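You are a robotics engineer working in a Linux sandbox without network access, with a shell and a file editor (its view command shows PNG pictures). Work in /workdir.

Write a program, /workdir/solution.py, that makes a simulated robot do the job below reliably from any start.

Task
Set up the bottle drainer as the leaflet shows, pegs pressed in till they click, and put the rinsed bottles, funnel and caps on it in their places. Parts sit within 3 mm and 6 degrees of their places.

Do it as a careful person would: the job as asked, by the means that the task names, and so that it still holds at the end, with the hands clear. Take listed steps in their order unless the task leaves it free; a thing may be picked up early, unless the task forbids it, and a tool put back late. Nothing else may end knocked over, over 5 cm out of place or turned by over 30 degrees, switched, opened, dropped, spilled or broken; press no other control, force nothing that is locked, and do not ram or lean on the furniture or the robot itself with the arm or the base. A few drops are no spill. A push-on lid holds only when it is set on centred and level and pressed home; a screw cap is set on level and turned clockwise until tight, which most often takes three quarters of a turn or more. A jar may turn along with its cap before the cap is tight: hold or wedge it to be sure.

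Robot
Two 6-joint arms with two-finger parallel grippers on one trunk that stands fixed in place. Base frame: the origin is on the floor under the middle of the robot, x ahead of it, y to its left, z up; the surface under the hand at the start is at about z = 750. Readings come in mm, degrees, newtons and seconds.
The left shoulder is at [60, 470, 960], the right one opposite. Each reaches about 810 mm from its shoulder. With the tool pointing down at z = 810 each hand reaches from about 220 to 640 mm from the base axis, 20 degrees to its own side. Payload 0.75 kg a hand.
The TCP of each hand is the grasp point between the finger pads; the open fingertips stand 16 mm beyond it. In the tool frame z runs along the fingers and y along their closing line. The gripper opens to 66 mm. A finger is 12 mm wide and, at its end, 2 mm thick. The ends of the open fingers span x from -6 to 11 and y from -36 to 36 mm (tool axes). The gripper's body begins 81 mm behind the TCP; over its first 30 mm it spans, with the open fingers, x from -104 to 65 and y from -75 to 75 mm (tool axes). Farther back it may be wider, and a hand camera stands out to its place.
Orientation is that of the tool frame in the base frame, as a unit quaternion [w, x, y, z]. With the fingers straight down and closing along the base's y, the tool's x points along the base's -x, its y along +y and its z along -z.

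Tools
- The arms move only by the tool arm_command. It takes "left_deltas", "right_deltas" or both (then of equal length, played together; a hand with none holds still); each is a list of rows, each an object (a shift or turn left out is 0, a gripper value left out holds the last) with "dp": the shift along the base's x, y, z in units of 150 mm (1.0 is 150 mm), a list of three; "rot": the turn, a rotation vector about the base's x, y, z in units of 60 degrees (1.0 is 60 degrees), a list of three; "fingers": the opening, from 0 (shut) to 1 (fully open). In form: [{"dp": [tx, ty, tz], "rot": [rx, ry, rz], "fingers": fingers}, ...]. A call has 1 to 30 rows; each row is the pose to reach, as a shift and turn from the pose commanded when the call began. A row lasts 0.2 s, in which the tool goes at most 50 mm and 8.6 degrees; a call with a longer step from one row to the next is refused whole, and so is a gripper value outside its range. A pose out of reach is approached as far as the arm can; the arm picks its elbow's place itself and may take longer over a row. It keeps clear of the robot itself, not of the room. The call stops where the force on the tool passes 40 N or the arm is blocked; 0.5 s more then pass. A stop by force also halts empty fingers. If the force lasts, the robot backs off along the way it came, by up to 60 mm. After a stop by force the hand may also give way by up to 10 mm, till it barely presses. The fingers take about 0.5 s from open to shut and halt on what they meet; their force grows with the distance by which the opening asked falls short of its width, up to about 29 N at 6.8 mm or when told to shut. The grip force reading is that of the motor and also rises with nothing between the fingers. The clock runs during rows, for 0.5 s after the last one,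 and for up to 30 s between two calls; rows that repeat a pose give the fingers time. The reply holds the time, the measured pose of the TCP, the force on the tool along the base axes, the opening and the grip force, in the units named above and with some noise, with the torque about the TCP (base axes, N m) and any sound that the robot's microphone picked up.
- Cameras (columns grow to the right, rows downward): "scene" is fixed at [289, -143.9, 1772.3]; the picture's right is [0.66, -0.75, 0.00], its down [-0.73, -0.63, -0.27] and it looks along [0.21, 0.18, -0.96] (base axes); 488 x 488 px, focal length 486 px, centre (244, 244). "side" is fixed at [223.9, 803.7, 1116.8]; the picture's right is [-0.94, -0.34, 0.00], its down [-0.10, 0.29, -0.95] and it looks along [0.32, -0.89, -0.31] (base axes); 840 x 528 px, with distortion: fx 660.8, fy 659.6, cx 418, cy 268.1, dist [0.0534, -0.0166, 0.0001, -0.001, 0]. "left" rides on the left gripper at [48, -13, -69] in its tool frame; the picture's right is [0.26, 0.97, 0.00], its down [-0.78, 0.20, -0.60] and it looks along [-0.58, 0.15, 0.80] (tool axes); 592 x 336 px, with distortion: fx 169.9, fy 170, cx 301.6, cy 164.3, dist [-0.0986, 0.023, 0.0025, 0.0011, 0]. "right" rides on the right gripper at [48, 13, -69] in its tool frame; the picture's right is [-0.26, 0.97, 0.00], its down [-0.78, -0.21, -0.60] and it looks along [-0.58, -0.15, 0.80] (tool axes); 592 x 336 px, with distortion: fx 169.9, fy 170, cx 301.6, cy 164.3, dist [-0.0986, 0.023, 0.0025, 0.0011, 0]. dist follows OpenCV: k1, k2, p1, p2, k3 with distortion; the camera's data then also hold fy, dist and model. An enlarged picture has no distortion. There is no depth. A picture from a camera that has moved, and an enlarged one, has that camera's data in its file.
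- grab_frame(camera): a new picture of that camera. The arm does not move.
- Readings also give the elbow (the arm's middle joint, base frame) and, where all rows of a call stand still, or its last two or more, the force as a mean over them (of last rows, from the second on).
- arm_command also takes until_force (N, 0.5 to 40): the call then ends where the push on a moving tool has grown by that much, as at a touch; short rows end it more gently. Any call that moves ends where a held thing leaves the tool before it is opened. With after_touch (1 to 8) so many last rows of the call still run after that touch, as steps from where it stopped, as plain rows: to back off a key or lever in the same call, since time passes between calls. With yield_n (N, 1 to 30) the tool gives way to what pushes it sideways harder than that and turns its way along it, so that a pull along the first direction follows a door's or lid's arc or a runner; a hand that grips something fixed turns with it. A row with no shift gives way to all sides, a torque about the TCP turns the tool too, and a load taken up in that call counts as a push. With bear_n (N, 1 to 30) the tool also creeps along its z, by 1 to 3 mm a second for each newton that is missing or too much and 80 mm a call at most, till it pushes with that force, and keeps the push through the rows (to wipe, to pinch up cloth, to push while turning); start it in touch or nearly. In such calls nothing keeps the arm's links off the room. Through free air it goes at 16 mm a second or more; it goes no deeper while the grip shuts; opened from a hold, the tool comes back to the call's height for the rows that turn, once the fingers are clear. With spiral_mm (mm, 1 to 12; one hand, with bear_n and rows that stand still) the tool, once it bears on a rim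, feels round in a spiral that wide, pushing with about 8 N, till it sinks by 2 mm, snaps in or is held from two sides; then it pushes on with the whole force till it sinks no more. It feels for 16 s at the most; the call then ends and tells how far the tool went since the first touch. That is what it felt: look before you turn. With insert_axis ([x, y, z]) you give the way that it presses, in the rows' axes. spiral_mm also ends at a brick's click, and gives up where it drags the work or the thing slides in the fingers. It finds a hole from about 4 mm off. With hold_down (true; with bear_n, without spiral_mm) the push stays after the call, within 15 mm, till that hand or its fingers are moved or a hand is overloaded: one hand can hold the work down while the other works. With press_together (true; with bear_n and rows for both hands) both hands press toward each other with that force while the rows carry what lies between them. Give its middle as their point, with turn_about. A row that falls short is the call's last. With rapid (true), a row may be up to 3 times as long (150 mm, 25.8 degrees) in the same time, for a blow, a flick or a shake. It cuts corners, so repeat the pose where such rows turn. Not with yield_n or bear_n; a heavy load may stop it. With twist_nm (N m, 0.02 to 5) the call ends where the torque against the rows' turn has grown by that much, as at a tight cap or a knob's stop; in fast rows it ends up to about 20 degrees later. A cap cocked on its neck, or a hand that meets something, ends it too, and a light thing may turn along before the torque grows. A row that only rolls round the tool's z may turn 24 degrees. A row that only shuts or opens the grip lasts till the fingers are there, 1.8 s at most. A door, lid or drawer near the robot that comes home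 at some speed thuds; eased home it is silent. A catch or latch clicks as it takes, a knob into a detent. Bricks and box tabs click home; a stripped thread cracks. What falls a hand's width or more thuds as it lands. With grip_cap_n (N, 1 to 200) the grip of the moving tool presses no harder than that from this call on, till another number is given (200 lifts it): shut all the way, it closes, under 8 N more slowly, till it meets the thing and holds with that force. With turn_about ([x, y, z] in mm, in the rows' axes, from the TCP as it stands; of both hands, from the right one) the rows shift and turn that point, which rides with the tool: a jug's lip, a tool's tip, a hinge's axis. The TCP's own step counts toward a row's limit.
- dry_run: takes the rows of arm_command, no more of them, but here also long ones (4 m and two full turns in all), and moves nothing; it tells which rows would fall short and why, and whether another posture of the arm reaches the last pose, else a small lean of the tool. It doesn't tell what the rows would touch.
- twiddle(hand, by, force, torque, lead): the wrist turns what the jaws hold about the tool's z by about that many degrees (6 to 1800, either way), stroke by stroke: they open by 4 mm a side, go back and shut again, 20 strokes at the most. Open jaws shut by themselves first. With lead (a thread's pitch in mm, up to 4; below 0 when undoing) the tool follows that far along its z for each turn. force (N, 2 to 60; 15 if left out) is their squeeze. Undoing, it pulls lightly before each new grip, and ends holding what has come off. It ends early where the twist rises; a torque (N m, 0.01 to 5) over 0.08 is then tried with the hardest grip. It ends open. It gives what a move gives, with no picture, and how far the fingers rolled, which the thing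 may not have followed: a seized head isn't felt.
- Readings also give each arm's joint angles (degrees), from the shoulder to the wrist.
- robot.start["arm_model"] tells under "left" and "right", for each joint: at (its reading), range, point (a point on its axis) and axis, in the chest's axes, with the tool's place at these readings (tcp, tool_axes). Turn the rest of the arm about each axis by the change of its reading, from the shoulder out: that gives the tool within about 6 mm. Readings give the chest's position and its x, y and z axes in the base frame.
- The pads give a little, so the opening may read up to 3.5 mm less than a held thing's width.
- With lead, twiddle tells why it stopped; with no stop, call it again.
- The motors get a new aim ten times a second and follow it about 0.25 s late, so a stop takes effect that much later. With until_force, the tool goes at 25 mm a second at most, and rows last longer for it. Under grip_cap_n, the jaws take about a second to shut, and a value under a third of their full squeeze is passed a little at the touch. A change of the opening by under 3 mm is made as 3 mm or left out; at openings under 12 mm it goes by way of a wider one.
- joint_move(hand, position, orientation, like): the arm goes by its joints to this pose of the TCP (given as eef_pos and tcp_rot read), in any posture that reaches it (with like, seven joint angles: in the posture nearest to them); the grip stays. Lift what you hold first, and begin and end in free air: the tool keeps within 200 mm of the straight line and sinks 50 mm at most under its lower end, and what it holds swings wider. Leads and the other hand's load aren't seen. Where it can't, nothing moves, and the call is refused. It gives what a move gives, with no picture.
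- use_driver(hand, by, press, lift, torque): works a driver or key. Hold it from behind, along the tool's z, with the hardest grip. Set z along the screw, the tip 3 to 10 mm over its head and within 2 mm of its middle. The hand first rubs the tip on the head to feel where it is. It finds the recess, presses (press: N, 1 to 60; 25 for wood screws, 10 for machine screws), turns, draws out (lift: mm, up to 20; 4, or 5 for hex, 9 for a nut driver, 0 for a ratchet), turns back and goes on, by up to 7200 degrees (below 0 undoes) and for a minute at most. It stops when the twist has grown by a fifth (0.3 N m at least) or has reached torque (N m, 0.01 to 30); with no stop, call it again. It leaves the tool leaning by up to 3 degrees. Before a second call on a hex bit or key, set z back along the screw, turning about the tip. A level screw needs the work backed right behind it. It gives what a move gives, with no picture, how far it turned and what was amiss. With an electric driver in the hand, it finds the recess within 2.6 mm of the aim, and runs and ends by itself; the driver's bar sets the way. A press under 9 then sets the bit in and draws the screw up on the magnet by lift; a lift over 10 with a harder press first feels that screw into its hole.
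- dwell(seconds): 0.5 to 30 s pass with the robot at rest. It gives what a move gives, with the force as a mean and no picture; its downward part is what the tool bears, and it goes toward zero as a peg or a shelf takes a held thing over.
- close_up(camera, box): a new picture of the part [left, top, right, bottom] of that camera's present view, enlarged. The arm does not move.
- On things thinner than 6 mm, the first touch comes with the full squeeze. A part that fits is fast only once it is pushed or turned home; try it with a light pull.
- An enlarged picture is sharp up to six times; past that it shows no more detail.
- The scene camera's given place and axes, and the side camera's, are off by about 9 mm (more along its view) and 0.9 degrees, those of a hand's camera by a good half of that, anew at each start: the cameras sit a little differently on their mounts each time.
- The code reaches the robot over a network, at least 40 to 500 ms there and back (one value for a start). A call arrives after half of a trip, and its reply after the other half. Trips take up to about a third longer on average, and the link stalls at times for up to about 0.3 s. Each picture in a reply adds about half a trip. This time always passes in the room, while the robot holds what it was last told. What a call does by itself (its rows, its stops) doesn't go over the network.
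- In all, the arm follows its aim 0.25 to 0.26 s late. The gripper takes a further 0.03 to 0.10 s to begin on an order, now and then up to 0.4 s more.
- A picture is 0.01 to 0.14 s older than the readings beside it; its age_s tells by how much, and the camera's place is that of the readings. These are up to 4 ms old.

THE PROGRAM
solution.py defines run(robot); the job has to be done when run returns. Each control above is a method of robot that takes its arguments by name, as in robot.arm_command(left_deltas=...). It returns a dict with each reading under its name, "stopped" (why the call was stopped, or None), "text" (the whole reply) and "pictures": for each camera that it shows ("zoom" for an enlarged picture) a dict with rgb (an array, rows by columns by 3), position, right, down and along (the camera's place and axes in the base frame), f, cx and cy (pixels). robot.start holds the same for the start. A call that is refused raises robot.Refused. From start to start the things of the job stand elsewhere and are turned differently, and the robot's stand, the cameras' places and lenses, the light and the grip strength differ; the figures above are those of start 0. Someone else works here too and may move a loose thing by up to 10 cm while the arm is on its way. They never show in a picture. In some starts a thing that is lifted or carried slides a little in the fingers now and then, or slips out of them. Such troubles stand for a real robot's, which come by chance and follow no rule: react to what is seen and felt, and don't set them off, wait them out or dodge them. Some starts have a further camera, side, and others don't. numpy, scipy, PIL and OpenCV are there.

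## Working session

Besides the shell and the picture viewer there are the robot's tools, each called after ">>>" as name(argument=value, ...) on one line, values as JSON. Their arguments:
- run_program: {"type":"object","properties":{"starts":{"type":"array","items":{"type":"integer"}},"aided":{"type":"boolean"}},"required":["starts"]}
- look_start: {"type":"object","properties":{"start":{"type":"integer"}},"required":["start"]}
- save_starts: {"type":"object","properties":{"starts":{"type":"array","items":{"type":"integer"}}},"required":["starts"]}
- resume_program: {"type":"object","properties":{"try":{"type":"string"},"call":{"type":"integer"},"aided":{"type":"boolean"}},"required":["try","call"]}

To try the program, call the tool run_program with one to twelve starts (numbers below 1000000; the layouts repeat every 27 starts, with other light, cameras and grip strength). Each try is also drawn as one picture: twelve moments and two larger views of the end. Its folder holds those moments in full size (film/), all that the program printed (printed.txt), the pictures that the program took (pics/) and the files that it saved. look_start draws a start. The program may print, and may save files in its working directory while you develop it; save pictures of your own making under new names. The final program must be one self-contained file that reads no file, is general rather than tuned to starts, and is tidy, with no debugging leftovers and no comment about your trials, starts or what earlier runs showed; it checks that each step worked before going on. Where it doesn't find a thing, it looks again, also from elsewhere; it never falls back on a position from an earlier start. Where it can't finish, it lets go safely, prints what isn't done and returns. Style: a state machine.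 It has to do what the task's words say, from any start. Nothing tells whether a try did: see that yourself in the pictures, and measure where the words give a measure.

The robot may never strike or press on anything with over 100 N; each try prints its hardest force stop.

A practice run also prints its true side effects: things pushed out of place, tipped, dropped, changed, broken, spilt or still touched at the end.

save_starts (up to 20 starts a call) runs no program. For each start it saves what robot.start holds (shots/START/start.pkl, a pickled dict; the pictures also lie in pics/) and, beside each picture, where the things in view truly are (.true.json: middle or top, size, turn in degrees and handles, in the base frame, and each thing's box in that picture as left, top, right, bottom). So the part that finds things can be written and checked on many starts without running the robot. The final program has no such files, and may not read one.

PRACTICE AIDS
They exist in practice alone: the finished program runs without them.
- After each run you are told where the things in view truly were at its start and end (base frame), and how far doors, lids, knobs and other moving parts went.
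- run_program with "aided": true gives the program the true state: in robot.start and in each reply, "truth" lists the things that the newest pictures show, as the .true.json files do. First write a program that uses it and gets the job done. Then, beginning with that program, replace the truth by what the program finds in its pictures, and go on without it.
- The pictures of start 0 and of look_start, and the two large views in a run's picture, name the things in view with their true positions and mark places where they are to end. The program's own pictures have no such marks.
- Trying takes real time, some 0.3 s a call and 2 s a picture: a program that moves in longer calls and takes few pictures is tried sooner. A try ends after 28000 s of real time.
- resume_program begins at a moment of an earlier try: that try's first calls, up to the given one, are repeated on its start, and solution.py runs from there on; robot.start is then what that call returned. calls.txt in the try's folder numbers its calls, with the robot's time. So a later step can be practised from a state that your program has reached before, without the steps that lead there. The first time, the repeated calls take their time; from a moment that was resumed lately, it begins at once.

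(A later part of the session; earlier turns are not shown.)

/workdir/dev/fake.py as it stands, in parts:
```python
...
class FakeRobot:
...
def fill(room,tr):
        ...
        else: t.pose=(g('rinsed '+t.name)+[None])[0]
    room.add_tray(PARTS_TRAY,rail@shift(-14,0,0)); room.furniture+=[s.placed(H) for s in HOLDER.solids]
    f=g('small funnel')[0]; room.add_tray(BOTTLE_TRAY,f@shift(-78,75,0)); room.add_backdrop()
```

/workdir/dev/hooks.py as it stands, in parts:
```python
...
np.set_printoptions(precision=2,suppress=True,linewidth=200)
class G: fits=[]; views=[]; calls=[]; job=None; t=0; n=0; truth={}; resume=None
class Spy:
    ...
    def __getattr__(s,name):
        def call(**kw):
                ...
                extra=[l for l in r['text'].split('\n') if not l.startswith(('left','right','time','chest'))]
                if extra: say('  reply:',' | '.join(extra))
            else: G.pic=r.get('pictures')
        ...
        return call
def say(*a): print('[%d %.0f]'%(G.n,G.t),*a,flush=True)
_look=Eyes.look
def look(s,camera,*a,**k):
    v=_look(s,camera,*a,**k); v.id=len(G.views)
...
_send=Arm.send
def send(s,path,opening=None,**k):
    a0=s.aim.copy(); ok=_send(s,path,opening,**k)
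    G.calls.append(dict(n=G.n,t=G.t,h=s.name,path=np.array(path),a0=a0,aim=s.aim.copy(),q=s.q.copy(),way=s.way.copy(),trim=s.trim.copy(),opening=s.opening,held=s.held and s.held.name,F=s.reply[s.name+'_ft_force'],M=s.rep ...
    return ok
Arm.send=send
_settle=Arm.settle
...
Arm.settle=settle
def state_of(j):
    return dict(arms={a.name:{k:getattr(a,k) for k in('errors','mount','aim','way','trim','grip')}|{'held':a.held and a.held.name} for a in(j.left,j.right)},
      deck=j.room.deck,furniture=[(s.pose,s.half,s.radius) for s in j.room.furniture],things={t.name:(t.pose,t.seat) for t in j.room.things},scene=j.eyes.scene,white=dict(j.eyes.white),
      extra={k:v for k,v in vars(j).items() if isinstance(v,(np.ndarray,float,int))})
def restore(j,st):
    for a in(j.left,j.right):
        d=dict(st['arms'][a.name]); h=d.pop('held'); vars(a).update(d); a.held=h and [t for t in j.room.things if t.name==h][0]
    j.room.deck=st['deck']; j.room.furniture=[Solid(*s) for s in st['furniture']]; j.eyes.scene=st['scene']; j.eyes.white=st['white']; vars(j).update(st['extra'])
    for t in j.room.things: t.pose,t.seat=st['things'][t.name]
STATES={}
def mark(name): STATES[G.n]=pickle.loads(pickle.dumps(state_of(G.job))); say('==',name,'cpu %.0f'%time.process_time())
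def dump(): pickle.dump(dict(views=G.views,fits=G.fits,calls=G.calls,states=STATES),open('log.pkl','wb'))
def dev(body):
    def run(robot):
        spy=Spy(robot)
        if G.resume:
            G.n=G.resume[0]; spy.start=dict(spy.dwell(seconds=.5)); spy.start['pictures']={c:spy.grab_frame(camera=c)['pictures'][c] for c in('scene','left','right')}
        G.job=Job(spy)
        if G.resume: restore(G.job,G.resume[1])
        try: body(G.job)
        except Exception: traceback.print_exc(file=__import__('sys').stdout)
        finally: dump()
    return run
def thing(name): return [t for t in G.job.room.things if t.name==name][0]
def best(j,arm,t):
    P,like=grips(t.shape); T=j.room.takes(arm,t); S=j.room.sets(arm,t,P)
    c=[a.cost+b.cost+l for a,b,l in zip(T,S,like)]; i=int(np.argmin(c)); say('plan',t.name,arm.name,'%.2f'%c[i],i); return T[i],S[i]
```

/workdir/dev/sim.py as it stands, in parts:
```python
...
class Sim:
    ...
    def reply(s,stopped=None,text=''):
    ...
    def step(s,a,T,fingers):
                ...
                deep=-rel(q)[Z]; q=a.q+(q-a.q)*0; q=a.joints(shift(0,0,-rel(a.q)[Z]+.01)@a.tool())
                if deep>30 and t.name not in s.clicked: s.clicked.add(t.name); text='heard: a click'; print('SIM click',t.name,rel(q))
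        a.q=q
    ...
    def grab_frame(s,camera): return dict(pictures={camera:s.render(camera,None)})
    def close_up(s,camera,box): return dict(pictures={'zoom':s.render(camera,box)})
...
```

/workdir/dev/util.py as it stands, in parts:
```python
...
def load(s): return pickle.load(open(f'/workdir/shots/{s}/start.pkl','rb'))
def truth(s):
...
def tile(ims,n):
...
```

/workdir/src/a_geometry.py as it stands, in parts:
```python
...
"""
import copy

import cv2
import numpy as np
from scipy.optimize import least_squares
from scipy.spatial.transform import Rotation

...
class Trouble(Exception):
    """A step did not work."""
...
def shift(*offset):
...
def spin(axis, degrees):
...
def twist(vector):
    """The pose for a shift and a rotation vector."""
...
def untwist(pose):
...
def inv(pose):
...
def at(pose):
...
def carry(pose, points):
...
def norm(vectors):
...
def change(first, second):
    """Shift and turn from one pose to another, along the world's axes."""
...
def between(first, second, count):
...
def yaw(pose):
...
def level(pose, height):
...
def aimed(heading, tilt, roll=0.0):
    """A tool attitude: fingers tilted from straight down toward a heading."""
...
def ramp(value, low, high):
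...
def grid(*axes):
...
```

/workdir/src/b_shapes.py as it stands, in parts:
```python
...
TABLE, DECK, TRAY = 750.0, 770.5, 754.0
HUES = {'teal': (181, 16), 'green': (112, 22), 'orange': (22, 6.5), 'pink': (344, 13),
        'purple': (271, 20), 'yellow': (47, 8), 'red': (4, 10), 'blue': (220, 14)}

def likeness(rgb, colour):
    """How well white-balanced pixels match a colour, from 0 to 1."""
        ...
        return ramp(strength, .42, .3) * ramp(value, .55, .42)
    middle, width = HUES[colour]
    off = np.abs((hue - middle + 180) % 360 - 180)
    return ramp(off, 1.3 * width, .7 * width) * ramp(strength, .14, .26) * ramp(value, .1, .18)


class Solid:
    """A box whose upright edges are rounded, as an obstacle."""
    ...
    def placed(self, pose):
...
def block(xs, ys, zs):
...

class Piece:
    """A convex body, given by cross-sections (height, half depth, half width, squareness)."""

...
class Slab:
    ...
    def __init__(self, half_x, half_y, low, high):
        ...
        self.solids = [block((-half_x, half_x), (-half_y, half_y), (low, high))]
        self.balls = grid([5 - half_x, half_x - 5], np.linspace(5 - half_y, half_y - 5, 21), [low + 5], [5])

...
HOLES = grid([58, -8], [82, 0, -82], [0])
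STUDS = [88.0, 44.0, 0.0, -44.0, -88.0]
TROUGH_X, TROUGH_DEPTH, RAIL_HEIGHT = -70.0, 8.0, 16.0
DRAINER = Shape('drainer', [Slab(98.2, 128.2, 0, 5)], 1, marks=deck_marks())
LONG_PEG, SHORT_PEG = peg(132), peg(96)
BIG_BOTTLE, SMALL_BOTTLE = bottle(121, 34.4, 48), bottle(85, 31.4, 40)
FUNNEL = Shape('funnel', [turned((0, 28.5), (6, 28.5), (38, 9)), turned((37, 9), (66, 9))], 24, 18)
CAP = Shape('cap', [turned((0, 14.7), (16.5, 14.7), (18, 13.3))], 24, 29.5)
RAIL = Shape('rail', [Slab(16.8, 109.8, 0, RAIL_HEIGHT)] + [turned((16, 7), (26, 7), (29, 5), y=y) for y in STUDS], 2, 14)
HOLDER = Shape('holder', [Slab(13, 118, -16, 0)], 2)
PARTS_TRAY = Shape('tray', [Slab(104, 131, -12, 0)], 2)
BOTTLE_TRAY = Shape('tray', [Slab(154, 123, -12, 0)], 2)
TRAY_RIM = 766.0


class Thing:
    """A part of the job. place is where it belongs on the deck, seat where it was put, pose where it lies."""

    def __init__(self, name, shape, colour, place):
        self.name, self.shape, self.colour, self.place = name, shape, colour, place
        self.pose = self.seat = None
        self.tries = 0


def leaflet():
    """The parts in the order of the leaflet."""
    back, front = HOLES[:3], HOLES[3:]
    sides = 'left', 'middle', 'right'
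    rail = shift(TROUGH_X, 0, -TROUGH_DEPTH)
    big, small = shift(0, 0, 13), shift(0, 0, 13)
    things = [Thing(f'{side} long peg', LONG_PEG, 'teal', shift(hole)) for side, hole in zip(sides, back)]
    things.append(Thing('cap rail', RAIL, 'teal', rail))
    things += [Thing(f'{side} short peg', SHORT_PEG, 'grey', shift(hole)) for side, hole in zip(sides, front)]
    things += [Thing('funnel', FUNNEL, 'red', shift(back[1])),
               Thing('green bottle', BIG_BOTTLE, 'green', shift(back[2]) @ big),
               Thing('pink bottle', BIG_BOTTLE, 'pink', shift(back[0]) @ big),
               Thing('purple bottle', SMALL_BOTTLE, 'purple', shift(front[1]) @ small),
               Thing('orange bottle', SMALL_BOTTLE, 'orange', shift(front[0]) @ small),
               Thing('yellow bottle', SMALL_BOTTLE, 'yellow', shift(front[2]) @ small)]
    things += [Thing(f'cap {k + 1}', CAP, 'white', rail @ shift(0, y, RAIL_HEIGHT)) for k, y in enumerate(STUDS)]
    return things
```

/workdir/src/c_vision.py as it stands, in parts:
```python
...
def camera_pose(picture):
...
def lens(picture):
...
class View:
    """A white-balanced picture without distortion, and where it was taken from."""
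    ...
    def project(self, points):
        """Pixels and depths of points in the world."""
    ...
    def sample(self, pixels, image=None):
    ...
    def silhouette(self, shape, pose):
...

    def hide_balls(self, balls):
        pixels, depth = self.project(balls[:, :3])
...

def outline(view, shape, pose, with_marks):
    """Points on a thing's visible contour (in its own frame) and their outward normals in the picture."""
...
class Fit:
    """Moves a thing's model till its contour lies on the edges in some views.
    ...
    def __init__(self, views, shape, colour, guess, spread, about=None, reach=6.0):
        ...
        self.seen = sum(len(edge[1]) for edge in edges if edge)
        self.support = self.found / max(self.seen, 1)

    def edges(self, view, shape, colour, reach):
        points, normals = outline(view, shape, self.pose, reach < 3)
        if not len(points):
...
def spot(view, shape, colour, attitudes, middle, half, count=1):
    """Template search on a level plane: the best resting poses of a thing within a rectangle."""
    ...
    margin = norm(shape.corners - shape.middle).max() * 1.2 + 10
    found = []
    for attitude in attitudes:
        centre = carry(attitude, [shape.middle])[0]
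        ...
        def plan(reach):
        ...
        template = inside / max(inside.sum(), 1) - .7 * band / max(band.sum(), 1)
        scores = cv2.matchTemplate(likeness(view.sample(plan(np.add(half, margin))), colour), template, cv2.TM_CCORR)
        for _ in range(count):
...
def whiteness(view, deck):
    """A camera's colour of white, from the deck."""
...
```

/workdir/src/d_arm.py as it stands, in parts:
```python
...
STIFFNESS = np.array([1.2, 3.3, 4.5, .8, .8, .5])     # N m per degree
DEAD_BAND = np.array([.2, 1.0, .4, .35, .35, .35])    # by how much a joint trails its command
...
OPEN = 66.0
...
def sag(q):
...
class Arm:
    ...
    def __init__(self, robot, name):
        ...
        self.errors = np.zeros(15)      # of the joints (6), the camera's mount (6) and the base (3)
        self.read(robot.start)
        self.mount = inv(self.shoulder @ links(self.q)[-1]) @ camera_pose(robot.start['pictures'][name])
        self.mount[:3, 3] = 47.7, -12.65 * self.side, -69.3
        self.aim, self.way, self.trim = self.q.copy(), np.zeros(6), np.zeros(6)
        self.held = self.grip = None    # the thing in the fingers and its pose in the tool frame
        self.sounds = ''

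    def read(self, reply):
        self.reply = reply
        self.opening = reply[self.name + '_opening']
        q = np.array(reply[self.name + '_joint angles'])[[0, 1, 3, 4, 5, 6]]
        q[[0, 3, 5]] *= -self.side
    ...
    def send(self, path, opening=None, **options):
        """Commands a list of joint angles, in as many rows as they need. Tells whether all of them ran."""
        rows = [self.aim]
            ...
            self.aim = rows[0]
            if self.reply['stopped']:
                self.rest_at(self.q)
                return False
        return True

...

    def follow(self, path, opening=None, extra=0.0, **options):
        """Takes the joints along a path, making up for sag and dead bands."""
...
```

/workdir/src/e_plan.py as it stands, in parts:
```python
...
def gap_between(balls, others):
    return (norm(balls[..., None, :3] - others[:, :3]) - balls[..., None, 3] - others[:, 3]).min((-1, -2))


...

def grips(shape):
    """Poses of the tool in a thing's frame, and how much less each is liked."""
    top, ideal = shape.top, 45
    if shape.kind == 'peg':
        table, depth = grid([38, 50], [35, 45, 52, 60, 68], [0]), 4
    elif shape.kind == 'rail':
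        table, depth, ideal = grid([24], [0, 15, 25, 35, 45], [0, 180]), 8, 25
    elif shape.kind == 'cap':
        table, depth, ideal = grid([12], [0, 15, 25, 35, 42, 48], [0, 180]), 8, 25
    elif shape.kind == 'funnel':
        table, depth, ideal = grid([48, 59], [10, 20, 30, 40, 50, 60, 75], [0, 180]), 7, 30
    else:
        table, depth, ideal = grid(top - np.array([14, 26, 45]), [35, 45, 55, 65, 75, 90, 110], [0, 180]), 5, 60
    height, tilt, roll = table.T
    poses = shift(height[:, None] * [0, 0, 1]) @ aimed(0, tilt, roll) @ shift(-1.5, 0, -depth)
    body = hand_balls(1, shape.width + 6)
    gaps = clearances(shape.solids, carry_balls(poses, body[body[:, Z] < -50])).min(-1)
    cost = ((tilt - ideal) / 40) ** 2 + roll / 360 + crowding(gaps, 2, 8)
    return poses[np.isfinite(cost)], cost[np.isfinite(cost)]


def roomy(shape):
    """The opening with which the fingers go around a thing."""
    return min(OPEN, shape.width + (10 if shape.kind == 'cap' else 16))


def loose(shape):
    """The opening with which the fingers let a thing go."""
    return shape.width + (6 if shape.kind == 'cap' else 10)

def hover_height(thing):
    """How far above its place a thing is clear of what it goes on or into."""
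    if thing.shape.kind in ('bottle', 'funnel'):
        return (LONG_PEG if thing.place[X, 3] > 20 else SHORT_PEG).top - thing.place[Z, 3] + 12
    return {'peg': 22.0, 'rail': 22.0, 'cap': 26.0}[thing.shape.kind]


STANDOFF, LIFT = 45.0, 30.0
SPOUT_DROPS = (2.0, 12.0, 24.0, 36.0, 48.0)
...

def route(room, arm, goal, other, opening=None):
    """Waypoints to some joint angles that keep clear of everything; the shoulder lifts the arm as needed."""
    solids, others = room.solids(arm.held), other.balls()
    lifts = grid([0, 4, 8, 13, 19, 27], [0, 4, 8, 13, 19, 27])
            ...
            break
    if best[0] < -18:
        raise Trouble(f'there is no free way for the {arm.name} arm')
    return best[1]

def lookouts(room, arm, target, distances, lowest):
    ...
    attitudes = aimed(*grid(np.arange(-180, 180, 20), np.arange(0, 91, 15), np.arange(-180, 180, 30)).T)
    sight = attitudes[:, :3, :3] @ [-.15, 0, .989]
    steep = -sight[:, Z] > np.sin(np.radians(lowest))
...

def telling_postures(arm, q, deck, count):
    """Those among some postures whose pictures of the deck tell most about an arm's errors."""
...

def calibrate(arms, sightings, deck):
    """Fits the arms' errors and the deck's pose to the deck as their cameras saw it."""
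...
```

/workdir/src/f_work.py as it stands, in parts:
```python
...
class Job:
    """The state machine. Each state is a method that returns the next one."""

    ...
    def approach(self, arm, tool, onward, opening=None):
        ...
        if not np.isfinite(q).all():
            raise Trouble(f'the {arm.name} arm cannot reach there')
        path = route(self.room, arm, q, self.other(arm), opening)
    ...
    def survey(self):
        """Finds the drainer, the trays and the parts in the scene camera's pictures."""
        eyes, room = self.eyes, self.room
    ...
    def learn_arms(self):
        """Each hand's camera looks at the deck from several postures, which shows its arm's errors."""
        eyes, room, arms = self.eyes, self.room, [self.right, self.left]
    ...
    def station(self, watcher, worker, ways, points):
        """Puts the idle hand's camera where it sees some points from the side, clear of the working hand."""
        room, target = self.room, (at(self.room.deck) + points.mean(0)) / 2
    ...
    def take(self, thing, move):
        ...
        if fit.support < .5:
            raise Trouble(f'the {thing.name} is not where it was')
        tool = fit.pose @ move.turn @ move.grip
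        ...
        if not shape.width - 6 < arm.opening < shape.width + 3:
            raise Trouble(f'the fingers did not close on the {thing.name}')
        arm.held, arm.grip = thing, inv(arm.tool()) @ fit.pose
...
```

View /workdir/v/log.png

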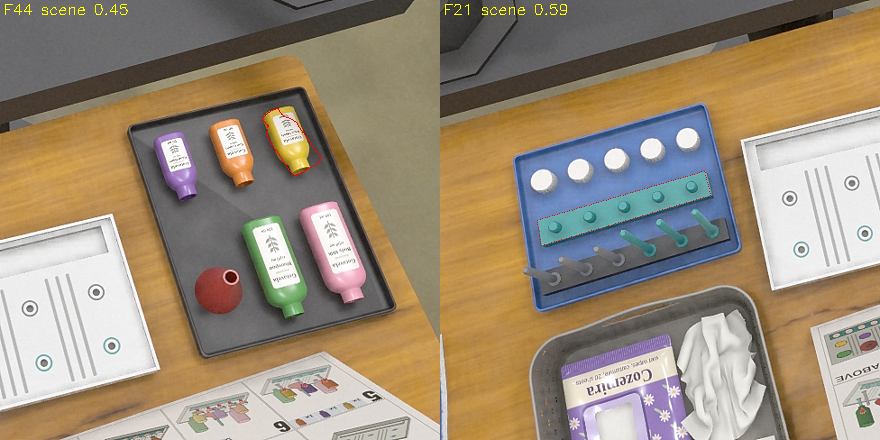

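```bash
cd /workdir; python - <<'EOF'
import re
# ---- shapes
p='src/b_shapes.py'; s=open(p).read()
s=s.replace('''HUES = {'teal': (181, 16), 'green': (112, 22), 'orange': (22, 6.5), 'pink': (344, 13),
        'purple': (271, 20), 'yellow': (47, 8), 'red': (4, 10), 'blue': (220, 14)}''','''HUES = {'teal': (181, 16, .2), 'green': (112, 22, .2), 'orange': (22, 6.5, .36), 'pink': (344, 13, .2),
        'purple': (271, 20, .2), 'yellow': (47, 8, .46), 'red': (4, 10, .3), 'blue': (220, 14, .2)}''')
s=s.replace('''    middle, width = HUES[colour]''','''    middle, width, pale = HUES[colour]''').replace("ramp(strength, .14, .26) * ramp(value, .1, .18)","ramp(strength, pale - .06, pale + .06) * ramp(value, .1, .18)")
s=s[:s.index("class Thing:")]+'''class Thing:
    """A part of the job. place is where it belongs on the deck, seat where it was put, pose where it lies."""

    def __init__(self, name, shape, colour, place, base=None):
        self.name, self.shape, self.colour, self.place, self.base = name, shape, colour, place, base
        self.pose = self.seat = self.slot = None
        self.done, self.tries = False, 0

    def miss(self):
        """How far the seat is from the place, in mm and in degrees."""
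        off = inv(self.place) @ self.seat
        ends = np.outer([0, self.shape.top], [0, 0, 1])
        turn = np.degrees(np.arccos(min(off[Z, Z], 1)))
        if not self.shape.round:
            turn = norm(untwist(off @ self.shape.turns)[:, 3:]).min()
        return norm(carry(off, ends) - ends).max(), turn


def leaflet():
    """The parts in the order of the leaflet."""
    sides = 'left', 'middle', 'right'
    back = [Thing(f'{side} long peg', LONG_PEG, 'teal', shift(hole)) for side, hole in zip(sides, HOLES[:3])]
    front = [Thing(f'{side} short peg', SHORT_PEG, 'grey', shift(hole)) for side, hole in zip(sides, HOLES[3:])]
    rail = Thing('cap rail', RAIL, 'teal', shift(TROUGH_X, 0, -TROUGH_DEPTH))
    things = back + [rail] + front + [Thing('funnel', FUNNEL, 'red', back[1].place, back[1])]
    for colour, shape, base in (('green', BIG_BOTTLE, back[2]), ('pink', BIG_BOTTLE, back[0]),
                                ('purple', SMALL_BOTTLE, front[1]), ('orange', SMALL_BOTTLE, front[0]),
                                ('yellow', SMALL_BOTTLE, front[2])):
        things.append(Thing(f'{colour} bottle', shape, colour, base.place @ shift(0, 0, MOUTH_HEIGHT), base))
    return things + [Thing(f'cap {k + 1}', CAP, 'white', rail.place @ shift(0, y, RAIL_HEIGHT), rail)
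                     for k, y in enumerate(STUDS)]


'''
s=s.replace("TRAY_RIM = 766.0","TRAY_RIM, HOLDER_TOP, MOUTH_HEIGHT = 766.0, 770.0, 13.0")
open(p,'w').write(s)
# ---- vision
p='src/c_vision.py'; s=open(p).read()
s=s.replace('''        self.support = self.found / max(self.seen, 1)
''','''        self.support = self.found / max(self.seen, 1)
        if shape.round:
            self.pose = self.pose @ spin(Z, -yaw(inv(guess) @ self.pose))
''')
s=s.replace('''    found = []
    for attitude in attitudes:''','''    found, alike = [], likeness(view.rgb, colour) * (view.hidden == 0)
    for attitude in attitudes:''')
s=s.replace("cv2.matchTemplate(likeness(view.sample(plan(np.add(half, margin))), colour), template, cv2.TM_CCORR)","cv2.matchTemplate(view.sample(plan(np.add(half, margin)), alike), template, cv2.TM_CCORR)")
open(p,'w').write(s)
# ---- arm
p='src/d_arm.py'; s=open(p).read()
s=s.replace('''        self.read(robot.start)
''','''        self.sounds = ''
        self.read(robot.start)
''').replace('''its pose in the tool frame
        self.sounds = ''
''','''its pose in the tool frame
''')
s=s.replace('''        self.reply = reply
''','''        self.reply = reply
        self.sounds += ' '.join(line for line in reply['text'].splitlines() if line.startswith('heard'))
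''')
s=s.replace("self.rest_at(self.q)\n                return False\n        return True","self.rest_at(self.q - sag(self.q))\n                raise Trouble(f'the {self.name} arm was stopped: {stopped}')")
s=s.replace("            if self.reply['stopped']:\n","            stopped = self.reply['stopped']\n            if stopped:\n")
s=s.replace(" in as many rows as they need. Tells whether all of them ran."," in as many rows as they need.")
s=s[:s.index("    def follow(self")]+'''    def follow(self, path, opening=None):
        """Takes the joints along a path, making up for sag and dead bands."""
        commands, last = [], self.aim + sag(self.q) - DEAD_BAND * self.way + self.trim
        for q in path:
            self.way = np.clip(self.way + (q - last) / .15, -1, 1)
            commands.append(self.command(q))
            last = q
        self.send(commands, opening)

    def line(self, start, goal, pace):
        """Joint angles along a straight line of the tool, pace mm apart."""
        path = self.joints(between(start, goal, int(norm(at(goal) - at(start)) / pace) + 1))
        if not np.isfinite(path).all() or np.abs(np.diff(np.r_[[self.q], path], axis=0)).max() > 45:
            raise Trouble(f'the {self.name} arm cannot go straight there')
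        return path

    def glide(self, offset, pace=8.0):
        """Shifts the tool along a straight line."""
        self.follow(self.line(self.tool(), shift(offset) @ self.tool(), pace))

    def steer(self, tool, pace=6.0):
        """Goes straight on to a pose, and notes by how much the joints miss it."""
        path = self.line(self.tool(), tool, pace)
        self.follow(np.r_[path, path[-1:]])
        self.trim = self.trim + .85 * np.clip(self.q - path[-1], -1, 1)

    def settle(self, tool, onward, within=.8, rounds=3, path=(), opening=None):
        """Brings the tool to rest at a pose, each joint arriving the way that it has to go on."""
        q, ahead = self.joints(tool), self.joints(shift(onward) @ tool)
        if not np.isfinite(q + ahead).all():
            raise Trouble(f'the {self.name} arm cannot reach there')
        way = np.where(np.abs(ahead - q) > .1, np.sign(ahead - q), 1.0)
        back = -way * RUN_UP
        away = at(self.tool(q + back + 2 * DEAD_BAND * way)) - at(tool)
        back += (q - ahead) * max(0, (away @ onward / norm(onward) + 3) / norm(onward))
        for _ in range(rounds):
            self.way = way
            aim = self.command(q)
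            path = [waypoint - sag(waypoint) for waypoint in path]
            self.send(path + [aim + back * k / 6 for k in (6, 6, 5, 4, 3, 2, 1, 0, 0)], opening)
            self.trim = self.trim + .9 * np.clip(self.q - q, -1.5, 1.5)
            path = ()
            if norm(at(self.tool()) - at(tool)) < within:
                break

    def push(self, aims, point, forces):
        """Commands joint angles together with the deflections that press down at a point."""
        per_newton = torques(self.q + self.errors[:6], point - at(self.shoulder), [0, 0, -1]) / STIFFNESS
        self.send(aims + np.outer(forces, per_newton))

    def ease(self):
        """Stops pressing."""
        self.way, self.trim = np.zeros(6), np.zeros(6)
        self.send(np.linspace(self.aim, self.command(self.q), 4)[1:])

    def fingers(self, opening, rows=1):
        self.send([self.aim] * rows, opening)

    def holds(self, shape):
        return shape.width - 6 < self.opening < shape.width + 3


'''
open(p,'w').write(s)
EOF
python - <<'EOF'
p='/workdir/src/e_plan.py'; s=open(p).read()
s=s.replace('''    return (norm(balls[..., None, :3] - others[:, :3]) - balls[..., None, 3] - others[:, 3]).min((-1, -2))
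''','''    apart = cdist(balls.reshape(-1, 4)[:, :3], others[:, :3]) - others[:, 3]
    return (apart.min(-1).reshape(balls.shape[:-1]) - balls[..., 3]).min(-1)
''')
a=s.index("def grips(shape):"); b=s.index("def roomy(shape):")
s=s[:a]+'''def grips(shape):
    """Poses of the tool in a thing's frame, with the cost of carrying and of setting the thing so."""
    top, rolls = shape.top, [0, 180]
    if shape.kind == 'peg':
        ideal, setting = 45, np.r_[grid([38, 50], [35, 45, 52, 60, 68], [0], [4]), grid([44], [60, 68], [0], [12.5])]
        carrying = np.r_[grid([top - 14], [0, 25, 45, 65], rolls, [4]), grid([top - 24], [70, 90, 110], rolls, [12.5])]
    elif shape.kind == 'rail':
        ideal, setting, carrying = 25, grid([24], [0, 15, 25, 35, 45], rolls, [9]), np.zeros((0, 4))
    elif shape.kind == 'cap':
        ideal, setting = 25, grid([12], [0, 15, 25, 35, 42, 48], rolls, [8])
        carrying = np.r_[grid([9], [60, 90], rolls, [6]), grid([5], [140, 160, 180], rolls, [12])]
    elif shape.kind == 'funnel':
        ideal, setting = 30, grid([48, 59], [10, 20, 30, 40, 50, 60, 75], rolls, [7])
        carrying = grid([45, 61], [65, 80, 95], rolls, [9])
    else:
        ideal, setting = 60, grid(top - np.array([14, 26, 45]), [35, 45, 55, 65, 75, 90], rolls, [5])
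        carrying = np.r_[grid([36, 48], [70, 90, 110, 125], rolls, [5]), grid([top - 14], [110, 140, 180], rolls, [5])]
    height, tilt, roll, depth = np.r_[setting, carrying].T
    poses = shift(np.outer(height, [0, 0, 1])) @ aimed(0, tilt, roll) @ shift(np.outer(depth, [0, 0, -1]) - [1.5, 0, 0])
    body = hand_balls(1, shape.width + 6)
    gaps = clearances(shape.solids, carry_balls(poses, body[body[:, Z] < -50])).min(-1)
    to_carry = crowding(gaps, 2, 8) + (depth > 10) * 1.5
    to_set = np.where(np.arange(len(poses)) < len(setting), ((tilt - ideal) / 40) ** 2 + roll / 360, np.inf)
    fit = np.isfinite(to_carry)
    return poses[fit], to_carry[fit], to_set[fit]


'''+s[b:]
s=s.replace('''    return shape.width + (6 if shape.kind == 'cap' else 10)''','''    return shape.width + {'cap': 7, 'bottle': 14}.get(shape.kind, 10)''')
s=s.replace('''    if thing.shape.kind in ('bottle', 'funnel'):
        return (LONG_PEG if thing.place[X, 3] > 20 else SHORT_PEG).top - thing.place[Z, 3] + 12
    return {'peg': 22.0, 'rail': 22.0, 'cap': 26.0}[thing.shape.kind]''','''    if thing.shape.kind in ('bottle', 'funnel'):
        return thing.base.shape.top - thing.place[Z, 3] + 10
    return {'peg': 19.0, 'rail': 20.0, 'cap': 23.0}[thing.shape.kind]''')
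a=s.index("STANDOFF, LIFT"); b=s.index("def route(")
s=s[:a]+'''STANDOFF, LIFT, HANDOVER_COST = 45.0, 30.0, 2.5
SPOUT_DROPS = (2.0, 12.0, 24.0, 36.0, 48.0)
Move = namedtuple('Move', 'cost arm grip drop', defaults=(0.0,))     # grip: the tool's pose in the thing's frame


def cheapest(moves):
    return min(moves, key=lambda move: move.cost)


class Room:
    """Where things stand, and what the arms can do there."""

    def __init__(self, things):
        self.things, self.deck, self.centre, self.trays = things, None, None, []
        self.furniture = [block((100, 1100), (-900, 900), (600, TABLE)), block((-300, 165), (-700, 700), (600, 835))]

    def pose(self, thing):
        return thing.pose if thing.seat is None else self.deck @ thing.seat

    def move(self, correction):
        self.deck = correction @ self.deck
        for solids in (self.furniture, self.trays):
            solids[:] = [solid.placed(correction) for solid in solids]
        for thing in self.things:
            thing.pose = None if thing.pose is None else correction @ thing.pose

    def add_tray(self, shape, pose):
        x, y = shape.corners.max(0)[:2]
        self.trays += [solid.placed(level(pose, 0)) for solid in open_box(x, y, 4, TABLE, TRAY, TRAY_RIM)]

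    def add_backdrop(self):
        """The leaflet and the basket, as near as they may stand behind the drainer."""
        self.centre = x, y = at(self.deck)[:2]
        board = block((0, 60), (-170, 340), (0, 290)).placed(shift(x + 118, y, TABLE) @ spin(Y, 22))
        self.furniture += [board, block((x + 80, x + 400), (y - 450, y - 165), (TABLE, TABLE + 85))]

    def fixtures(self):
        drainer = [solid.placed(self.deck) for solid in open_box(98, 128, 3, TABLE - DECK, 0, 5)]
        return self.furniture + self.trays + drainer

    def solids(self, *leaving_out):
        return self.fixtures() + [solid.placed(self.pose(thing)) for thing in self.things
                                  if thing not in leaving_out and self.pose(thing) is not None
                                  for solid in thing.shape.solids]

    def floor(self, point):
        """The height of the table, tray or deck under a point."""
        heights = np.array([TABLE, TRAY, DECK])
        probes = np.c_[np.tile(point[:2], (3, 1)), heights - 1.5, np.zeros(3)]
        return heights[clearances(self.fixtures()[len(self.furniture):], probes) < 0].max(initial=TABLE)

    def takes(self, arm, thing, poses):
        """For each grip, the best way to take a thing from where it is."""
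        poses = thing.shape.turns @ poses[:, None]
        tools = self.pose(thing) @ poses
        ways = [tools @ shift(0, 0, -STANDOFF), tools @ shift(0, 0, -18), tools, shift(0, 0, LIFT) @ tools]
        cost = rate(arm, np.stack(ways, 2), roomy(thing.shape), self.solids(thing))
        return [Move(row.min(), arm, turned_grips[row.argmin()]) for turned_grips, row in zip(poses, cost)]

    def sets(self, arm, thing, poses):
        """For each grip, the best way to set a thing in its place."""
        poses, solids, moves = thing.shape.turns @ poses[:, None], self.solids(thing), []
        for drop in SPOUT_DROPS if thing.shape is FUNNEL else (0.0,):
            tools = shift(0, 0, drop) @ self.deck @ thing.place @ poses
            ways = [shift(0, 0, height) @ tools for height in np.linspace(0, hover_height(thing) - drop, 4)]
            cost = rate(arm, np.stack(ways + [tools @ shift(0, 0, -30)], 2), loose(thing.shape), solids) + drop / 12
            moves.append([Move(row.min(), arm, turned_grips[row.argmin()], drop)
                          for turned_grips, row in zip(poses, cost)])
        return [cheapest(choices) for choices in zip(*moves)]

    def final_grips(self, arm, thing):
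        """The grips with which an arm can set a thing, the best first."""
        poses, to_carry, to_set = grips(thing.shape)
        fit = np.isfinite(to_set)
        moves = [Move(move.cost + cost, arm, pose) for move, pose, cost
                 in zip(self.sets(arm, thing, poses[fit]), poses[fit], (to_carry + to_set)[fit])]
        return sorted((move for move in moves if np.isfinite(move.cost)), key=lambda move: move.cost)

    def fetching(self, arms, thing):
        """The best way to take a thing, and whether it has to change hands then."""
        poses, to_carry, _ = grips(thing.shape)
        finals = {arm: self.final_grips(arm, thing) for arm in arms}
        direct, passed = [Move(np.inf, None, None)], [Move(np.inf, None, None)]
        for arm, moves in finals.items():
            takes = self.takes(arm, thing, np.array([move.grip for move in moves])) if moves else []
            direct += [take._replace(cost=take.cost + move.cost) for take, move in zip(takes, moves)]
        for giver, taker in (arms, arms[::-1]):
            if finals[taker] and finals[taker][0].cost + HANDOVER_COST < cheapest(direct).cost:
                takes = [take._replace(cost=take.cost + cost)
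                         for take, cost in zip(self.takes(giver, thing, poses), to_carry)]
                for take in sorted(takes, key=lambda take: take.cost)[:24]:
                    if take.cost + finals[taker][0].cost + HANDOVER_COST < cheapest(direct + passed).cost:
                        second = second_grips(thing.shape, take, finals[taker])[0]
                        passed.append(take._replace(cost=take.cost + HANDOVER_COST + second.cost))
        best = cheapest(direct + passed)
        if not np.isfinite(best.cost):
            raise Trouble(f'no hand can bring the {thing.name} to its place')
        return best, best.cost < cheapest(direct).cost

    def meeting(self, thing, first, seconds):
        """Where in the air one hand gives a thing to the other: its pose, and the taker's move."""
        middle = shift(-thing.shape.middle)
        attitudes = twist(np.c_[np.zeros((2500, 3)), Rotation.random(2500, 1).as_rotvec(degrees=True)])
        points = grid([270, 340, 410], [-90, 0, 90], [1010, 1080])
        poses = (shift(points)[:, None] @ attitudes @ middle).reshape(-1, 4, 4)
        giving = first.arm.joints(poses @ first.grip)
        cost = strain(giving) + np.abs(giving - first.arm.q).max(-1) / 150 + (poses[:, Z, 3] - 1000) / 200
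        poses, cost, solids = poses[np.isfinite(cost)], cost[np.isfinite(cost)], self.solids(thing)
        backs = shift(np.outer([0, STANDOFF, 2 * STANDOFF], [0, 0, -1]))
        for second in seconds:
            ways = [move.arm.joints((poses @ move.grip)[:, None] @ backs) for move in (first, second)]
            total = cost + second.cost + sum(strain(q).max(-1) + np.ptp(q, axis=1).max(-1) / 50 for q in ways)
            for k in np.argsort(total)[:min(60, np.isfinite(total).sum())]:
                hands = [move.arm.balls(q[k], OPEN, load=False) for move, q in zip((first, second), ways)]
                hands.append(carry_balls(poses[k], thing.shape.balls))
                if (min(clearances(solids, balls).min() for balls in hands) > 35
                        and gap_between(hands[0][0, -9:], hands[1][0, -9:]) > 30):
                    return poses[k], second
        raise Trouble(f'the hands cannot meet to pass the {thing.name}')


def second_grips(shape, first, moves):
    """The ways in which a second hand can grip what the first one holds, the best first."""
    backs = shift(np.outer([0, 20, STANDOFF], [0, 0, -1]))
    holding = carry_balls(first.grip, hand_balls(first.arm.side, shape.width))
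    leaving = carry_balls(first.grip @ backs, hand_balls(first.arm.side, loose(shape))).reshape(-1, 4)
    found = []
    for move in moves[:12]:
        poses = shape.turns @ move.grip
        coming = carry_balls(poses[:, None] @ backs, hand_balls(move.arm.side, roomy(shape)))
        gripping = carry_balls(poses, hand_balls(move.arm.side, shape.width))
        gaps = np.minimum(gap_between(coming, holding).min(-1), gap_between(gripping, leaving))
        found += [Move(move.cost + cost, move.arm, pose) for pose, cost in zip(poses, crowding(gaps, 2, 12))]
    return sorted(found, key=lambda move: move.cost)


'''+s[b:]
s=s.replace('''    """Waypoints to some joint angles that keep clear of everything; the shoulder lifts the arm as needed."""
    solids, others = room.solids(arm.held), other.balls()''','''    """Waypoints to some joint angles, and the room to spare on them; the shoulder lifts the arm as needed."""
    solids, others = room.solids(arm.held), other.balls()''')
s=s.replace('''    if best[0] < -18:
        raise Trouble(f'there is no free way for the {arm.name} arm')
    return best[1]''','''    return best[::-1]''')
open(p,'w').write(s)
p='/workdir/src/a_geometry.py'; s=open(p).read()
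s=s.replace("import copy\n","import copy\nfrom collections import namedtuple\n").replace("from scipy.spatial.transform","from scipy.spatial.distance import cdist\nfrom scipy.spatial.transform")
open(p,'w').write(s)
p='/workdir/src/b_shapes.py'; s=open(p).read()
s=s.replace('''class Piece:''','''def open_box(x, y, wall, low, floor, rim):
    solids = [block((-x, x), (-y, y), (low, floor))]
    for way in (1, -1):
        solids.append(block(sorted((way * x, way * (x - wall))), (-y, y), (low, rim)))
        solids.append(block((-x, x), sorted((way * y, way * (y - wall))), (low, rim)))
    return solids


class Piece:''')
open(p,'w').write(s)
EOF
cd dev; cat > t7.py <<'EOF'
from fake import *
def desc(g):
    z=g[:3,Z]; p=at(g@shift(1.5,0,6)); return 'h%.0f t%.0f r%d'%(p[Z],np.degrees(np.arccos(-z[Z])),0 if g[Z,X]<=0 else 180)
for s in map(int,sys.argv[1:]):
    st=load(s); room=Room(leaflet()); fill(room,truth(s)); R=FakeRobot(st); arms=[Arm(R,'right'),Arm(R,'left')]; out=[]; t0=time.time()
    if room.deck[0,3]>550: room.deck=shift(-42,0,0)@room.deck
    for t in room.things:
        if t.pose is None: out.append('?'); t.seat=t.place; continue
        try:
            m,passing=room.fetching(arms,t); o=f'{m.arm.name[0]}{m.cost:.1f}'
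            if passing:
                m.arm.q=m.arm.joints(t.pose@m.grip); other=[a for a in arms if a is not m.arm][0]
                pose,sec=room.meeting(t,m,second_grips(t.shape,m,room.final_grips(other,t))[:4]); o=f'[{t.name[:6]} {o} {desc(m.grip)}>{desc(sec.grip)} {sec.cost:.1f}]'; m=sec
            if t.shape is FUNNEL: o+='d%d'%room.sets(m.arm,t,m.grip[None])[0].drop
        except Trouble as e: o='!!'+str(e)
        out.append(o); t.seat=t.place
    print(s,at(room.deck)[:2],' '.join(out),'%.0fs'%(time.time()-t0),flush=True)
EOF
sed -i 's/room.furniture+=\[s.placed(H)/room.trays+=[s.placed(H)/' fake.py; python t7.py 13 19 15 0 16 18
```

```text
13 [427.  -9.] r0.2 r0.0 r0.0 r0.4 r0.0 r0.0 r0.0 l1.9d12 [green  l3.1 h76 t90 r180>h107 t65 r0 0.2] l1.1 l1.2 l2.2 [yellow l2.7 h36 t90 r180>h71 t65 r0 0.1] r0.7 r0.7 r0.4 r0.6 r0.4 7s
19 [557. -36.] [left l r2.8 h117 t65 r180>h49 t52 r0 0.3] r0.5 r0.0 r0.5 r0.8 r0.1 r0.0 !!no hand can bring the funnel to its place [green  l3.5 h48 t70 r180>h94 t55 r0 0.3] l1.0 [purple l2.6 h36 t90 r180>h71 t65 r0 0.1] l0.3 [yellow l2.6 h36 t90 r180>h71 t65 r0 0.1] r1.7 r1.0 r0.7 r0.6 r0.4 8s
15 [ 549. -105.] r0.6 r0.0 r0.0 r0.1 r0.0 r0.0 r0.0 !!no hand can bring the funnel to its place [green  l5.4 h76 t75 r0>h106 t45 r0 1.1] [pink b l4.7 h48 t70 r0>h95 t75 r0 2.1] [purple l2.8 h40 t90 r0>h71 t65 r0 0.2] l1.5 [yellow l2.6 h36 t90 r180>h71 t65 r0 0.1] r0.6 r0.6 r0.4 r0.6 r0.4 8s
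0 [515.   4.] [left l r2.5 h117 t45 r180>h49 t52 r0 0.0] r0.4 r0.0 r0.7 r1.1 r0.0 r0.0 l4.1d24 [green  l3.4 h36 t70 r180>h75 t55 r0 0.2] l0.6 l0.3 l0.4 [yellow l2.6 h36 t90 r180>h71 t65 r0 0.1] r2.8 r1.6 r0.8 r0.6 r0.4 7s
16 [513.  52.] [left l r2.5 h117 t65 r180>h49 t52 r0 0.0] r1.5 r0.1 r2.2 [left s r2.9 h81 t45 r0>h37 t68 r0 0.4] r0.2 r0.0 l2.0d12 [green  l3.8 h36 t70 r180>h95 t75 r0 0.6] l1.7 l0.5 l0.9 [yellow l2.6 h36 t90 r180>h70 t55 r0 0.1] r8.3 r2.4 r1.4 r0.7 r0.4 11s
18 [ 395. -150.] r0.0 r0.0 r0.0 r0.7 r0.0 r0.0 r0.0 r0.8d2 [green  l3.3 h36 t90 r0>h95 t65 r0 0.4] l2.0 r0.9 l1.1 [yellow l2.8 h36 t90 r180>h71 t65 r0 0.2] r0.4 r0.6 r0.8 r0.7 r0.8 7s
```

```bash
cd /workdir; python - <<'EOF'
p='/workdir/src/e_plan.py'; s=open(p).read()
s=s.replace('''        carrying = grid([45, 61], [65, 80, 95], rolls, [9])
''','''        carrying = grid([56], [0, 90], rolls, [7])
''')
s=s.replace('''                        second = second_grips(thing.shape, take, finals[taker])[0]
''','''                        second = (finals[taker] if thing.shape is FUNNEL
                                  else second_grips(thing.shape, take, finals[taker]))[0]
''')
s=s.replace('''    def takes(self, arm, thing, poses):
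        """For each grip, the best way to take a thing from where it is."""
        poses = thing.shape.turns @ poses[:, None]
        tools = self.pose(thing) @ poses
''','''    def takes(self, arm, thing, poses, where=None):
        """For each grip, the best way to take a thing from where it is, or from elsewhere."""
        poses = thing.shape.turns @ poses[:, None]
        tools = (self.pose(thing) if where is None else where) @ poses
''')
s=s.replace('''    def meeting(self''','''    def relay(self, thing, first, seconds):
        """Where on the table, in front of the drainer, one hand leaves a thing for the other: the tool's pose."""
        choices = []
        for y in np.arange(-80, 81, 20):
            where = level(self.deck @ shift(-142, y, 0), TABLE)
            if clearances(self.solids(thing)[1:], carry_balls(where, thing.shape.balls)).min() > 10:
                leave = self.takes(first.arm, thing, first.grip[None], where)[0]
                take = cheapest(self.takes(seconds[0].arm, thing, np.array([move.grip for move in seconds]), where))
                choices.append(Move(leave.cost + take.cost, first.arm, where @ leave.grip))
        if not choices or not np.isfinite(cheapest(choices).cost):
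            raise Trouble(f'there is no spot to leave the {thing.name} for the other hand')
        return cheapest(choices).grip

    def meeting(self''')
open(p,'w').write(s)
EOF
git init -q . 2>/dev/null; rm src/f_work.py
cat > src/f_eyes.py <<'EOF'
# ---------------------------------------------------------------- looking

RESTING = [8, 8, .8, .4, .4, 5]         # how far a guess may be off: along and about x, y and z
LEANING = [8, 8, 5, 6, 6, 6]
IN_HAND = [4, .8, 4, 1.5, 5, 3]
SEATED = [3, 3, 2, 3, 3, 5]
REGIONS = {'left': ((-260, 160), (90, 480)), 'middle': ((-260, 160), (-200, 200)), 'right': ((-270, 140), (-480, -90))}


def attitudes(shape, fallen=False):
    """The ways in which a thing rests on a plane: as it was laid out, or as it may lie after a fall."""
    if not fallen:
        rests = [spin(Y, -90) if shape.kind == 'bottle' else np.eye(4)]
    elif shape.kind == 'bottle':
        rests = [spin(Y, -90), spin(X, 180), spin(X, 90)]
    else:
        rests = [spin(Y, tilt) for tilt in {'peg': [92], 'funnel': [0, 108], 'cap': [0, 90], 'rail': [0]}[shape.kind]]
    poses = []
    for rest in rests:
        rest = shift(0, 0, -carry_balls(rest, shape.balls).dot([0, 0, 1, -1]).min()) @ rest
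        upright = shape.round and abs(rest[Z, Z]) > .99
        poses.append(spin(Z, np.arange(1 if upright else 30) * 12.0) @ rest)
    return np.concatenate(poses)


class Eyes:
    """Takes pictures and finds things in them."""

    def __init__(self, robot, arms, room):
        self.robot, self.arms, self.room = robot, {arm.name: arm for arm in arms}, room
        self.scene = camera_pose(robot.start['pictures']['scene'])
        self.white = {camera: np.array([212., 212., 192.]) for camera in ('scene', 'left', 'right')}

    def look(self, camera, points, whole=False):
        """A view of some points, enlarged as far as they allow; the arms are masked out."""
        pose = self.scene if camera == 'scene' else self.arms[camera].camera()
        first = self.robot.start['pictures'][camera]
        size, local = np.array(first['rgb'].shape[1::-1]), carry(inv(pose), points)
        local[:, Z] = np.maximum(local[:, Z], np.abs(local[:, :2]).max(1) / 2)
        pixels = cv2.projectPoints(local, np.zeros(3), np.zeros(3), lens(first), first.get('dist'))[0][:, 0]
        low, high = np.clip(pixels.min(0) - 8, 0, size), np.clip(pixels.max(0) + 8, 0, size)
        half = size * max(((high - low) / size).max(), 1 / 6) / 2
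        if whole or half[X] > .42 * size[X]:
            picture = self.robot.grab_frame(camera=camera)['pictures'][camera]
        else:
            middle = np.clip((low + high) / 2, half + .01, size - half - .01)
            picture = self.robot.close_up(camera=camera, box=[*middle - half, *middle + half])['pictures']['zoom']
        view = View(picture, pose, self.white[camera])
        view.camera = camera
        for arm in self.arms.values():
            balls = arm.balls(load=False) + [0, 0, 0, 1.5 if arm.name == camera else 4]
            view.hide_balls(balls[view.project(balls[:, :3])[1] < local[:, Z].max()])
        return view

    def without_clutter(self, view, thing=None, point=None):
        """The view with the other things masked out, or those that may stand in front of a point."""
        cover = np.zeros_like(view.hidden)
        for other in self.room.things:
            pose = self.room.pose(other)
            if other is not thing and pose is not None:
                middle = carry(pose, [other.shape.middle])[0]
                if point is None or norm(middle - at(view.pose)) < norm(point - at(view.pose)):
                    cover |= view.silhouette(other.shape, pose)
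        return view.masked(cover, 5)

    def fit(self, views, thing, guess, spread, about=None, reach=6.0):
        middle = carry(guess, [thing.shape.middle])[0]
        views = [self.without_clutter(view, thing, middle) for view in views]
        return Fit(views, thing.shape, thing.colour, guess, spread, about, reach)

    def fit_deck(self, view, guess, spread, reach):
        return Fit([self.without_clutter(view)], DRAINER, 'white', guess, spread, guess, reach)

    def search_deck(self, view, middle, half, turns, spread):
        """Finds the drainer in a view from a rough idea of where it is."""
        hits = spot(view, DRAINER, 'white', shift(0, 0, DECK) @ spin(Z, turns), middle, half)
        fits = []
        for _, pose in hits[:3]:
            if self.room.deck is not None and view.camera == 'scene':
                self.room.deck = pose
            elif not fits:
                self.white[view.camera] = whiteness(view, pose)
                view.rgb = (view.raw / self.white[view.camera]).astype(np.float32)
            fits.append(self.fit_deck(view, pose, spread, 12))
        return max(fits, key=lambda fit: fit.support)

    def find_drainer(self):
        """The first sight of the drainer also levels the scene camera."""
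        room, first = self.room, self.room.deck is None
        view = self.look('scene', grid([240, 740], [-340, 250], [TABLE]))
        free = np.array([1, 1, first, first, first, 1]) + .03
        fit = self.search_deck(view, (480, -50), (190, 200), np.arange(-24, 25, 4), free * [15, 15, 12, 1, 1, 4])
        room.deck = fit.pose
        fit = self.fit_deck(self.look('scene', around(DRAINER, fit.pose, 15)), fit.pose, free * [5, 5, 9, 1, 1, 2], 4)
        room.deck = None if first and fit.support < .5 else level(fit.pose, DECK)
        if fit.support < .5:
            raise Trouble('the drainer is not to be seen')
        if first:
            self.scene = room.deck @ inv(fit.pose) @ self.scene
            room.add_backdrop()

    def region(self, name):
        """A scene view of a part of the table, with its middle and half size."""
        limits = np.array(REGIONS[name], float) + self.room.centre[:, None]
        view = self.look('scene', grid(*limits, [TABLE, TABLE + 60]))
        return view, limits.mean(1), np.ptp(limits, axis=1) / 2 - 20

    def find_tray(self, region, shape, colour):
        view, middle, half = region
        hits = spot(view, shape, colour, shift(0, 0, TRAY_RIM) @ spin(Z, np.arange(-12, 13, 3)), middle, half)
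        fits = [Fit([view], shape, colour, pose, [8, 8, 2, .4, .4, 6], reach=5) for _, pose in hits[:3]]
        pose = max(fits, key=lambda fit: fit.support).pose
        self.room.add_tray(shape, pose)
        return pose

    def search(self, region, thing, fallen):
        """The best fit of a thing in a region, among the spots where nothing known lies."""
        view, middle, half = region
        shape, free, fits = thing.shape, self.without_clutter(view), []
        hits = spot(free, shape, thing.colour, shift(0, 0, TRAY) @ attitudes(shape, fallen), middle, half, 3)
        for score, pose in hits[:12 if fallen else 6]:
            centre = carry(pose, [shape.middle])
            seen = view.back(view.project(centre)[0], centre[0, Z] + self.room.floor(centre[0]) - TRAY)
            if score > .15:
                fits.append(self.fit([view], thing, shift((seen - centre)[0]) @ pose, RESTING, reach=5))
        return max((fit for fit in fits if fit.seen > 40), key=lambda fit: fit.support, default=None)

    def find_parts(self):
        """Finds the trays and whatever is neither in its place nor in a hand."""
        room, regions = self.room, {name: self.region(name) for name in ('left', 'right')}
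        room.trays = []
        self.find_tray(regions['left'], BOTTLE_TRAY, 'black')
        holder = level(self.find_tray(regions['right'], PARTS_TRAY, 'blue'), HOLDER_TOP) @ shift(69, 0, 0)
        holder = level(Fit([regions['right'][0]], HOLDER, 'black', holder, RESTING).pose, HOLDER_TOP)
        room.trays += [solid.placed(holder) for solid in HOLDER.solids]
        held = [arm.held for arm in self.arms.values()]
        loose_things = [thing for thing in room.things if thing.seat is None and thing not in held]
        for thing in loose_things:
            thing.pose = None if thing.slot is None else holder @ shift(0, thing.slot, 0)
        for fallen, enough in ((False, .7), (True, .7), (True, .5)):
            for thing in loose_things:
                if thing.pose is None and (fallen or thing.shape.kind != 'peg'):
                    if fallen and 'middle' not in regions:
                        regions['middle'] = self.region('middle')
                    names = regions if fallen else ['right' if thing.shape in (CAP, RAIL) else 'left']
                    fits = [fit for fit in (self.search(regions[name], thing, fallen) for name in names) if fit]
                    best = max(fits, key=lambda fit: fit.support, default=None)
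                    thing.pose = best.pose if best and best.support > enough else None

    def compare(self, arm, other, thing, guess, spread, about=None):
        """Finds the deck and a thing near it with both hands' cameras: the deck as this arm meets it, and a fit."""
        room = self.room
        points = np.r_[around(DRAINER, room.deck, 0), around(thing.shape, guess, 5)]
        side, own = self.look(other.name, points), self.look(arm.name, points, whole=True)
        fit = self.fit_deck(side.masked(side.silhouette(thing.shape, guess), 15), room.deck, [3, 3, 1, .25, .25, 1], 6)
        if fit.support < .45 and fit.seen > 80:
            raise Trouble('the drainer is not where it was')
        deck = seen = fit.pose if fit.seen > 80 else room.deck
        room.deck = level(deck, DECK)
        fit = self.fit_deck(own.masked(own.silhouette(thing.shape, guess), 15), room.deck, [1.5, 1.5, 1, .25, .25, .3], 2.5)
        deck = fit.pose if fit.support > .6 and fit.seen > 40 else room.deck
        side.pose = deck @ inv(seen) @ side.pose
        return deck, self.fit([own, side], thing, guess, spread, about)


EOF
cat > src/g_job.py <<'EOF'
# ---------------------------------------------------------------- the job

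DOWN = np.array([0, 0, -12.0])
MOST_TRIES, MOST_TROUBLES = 6, 40


class Job:
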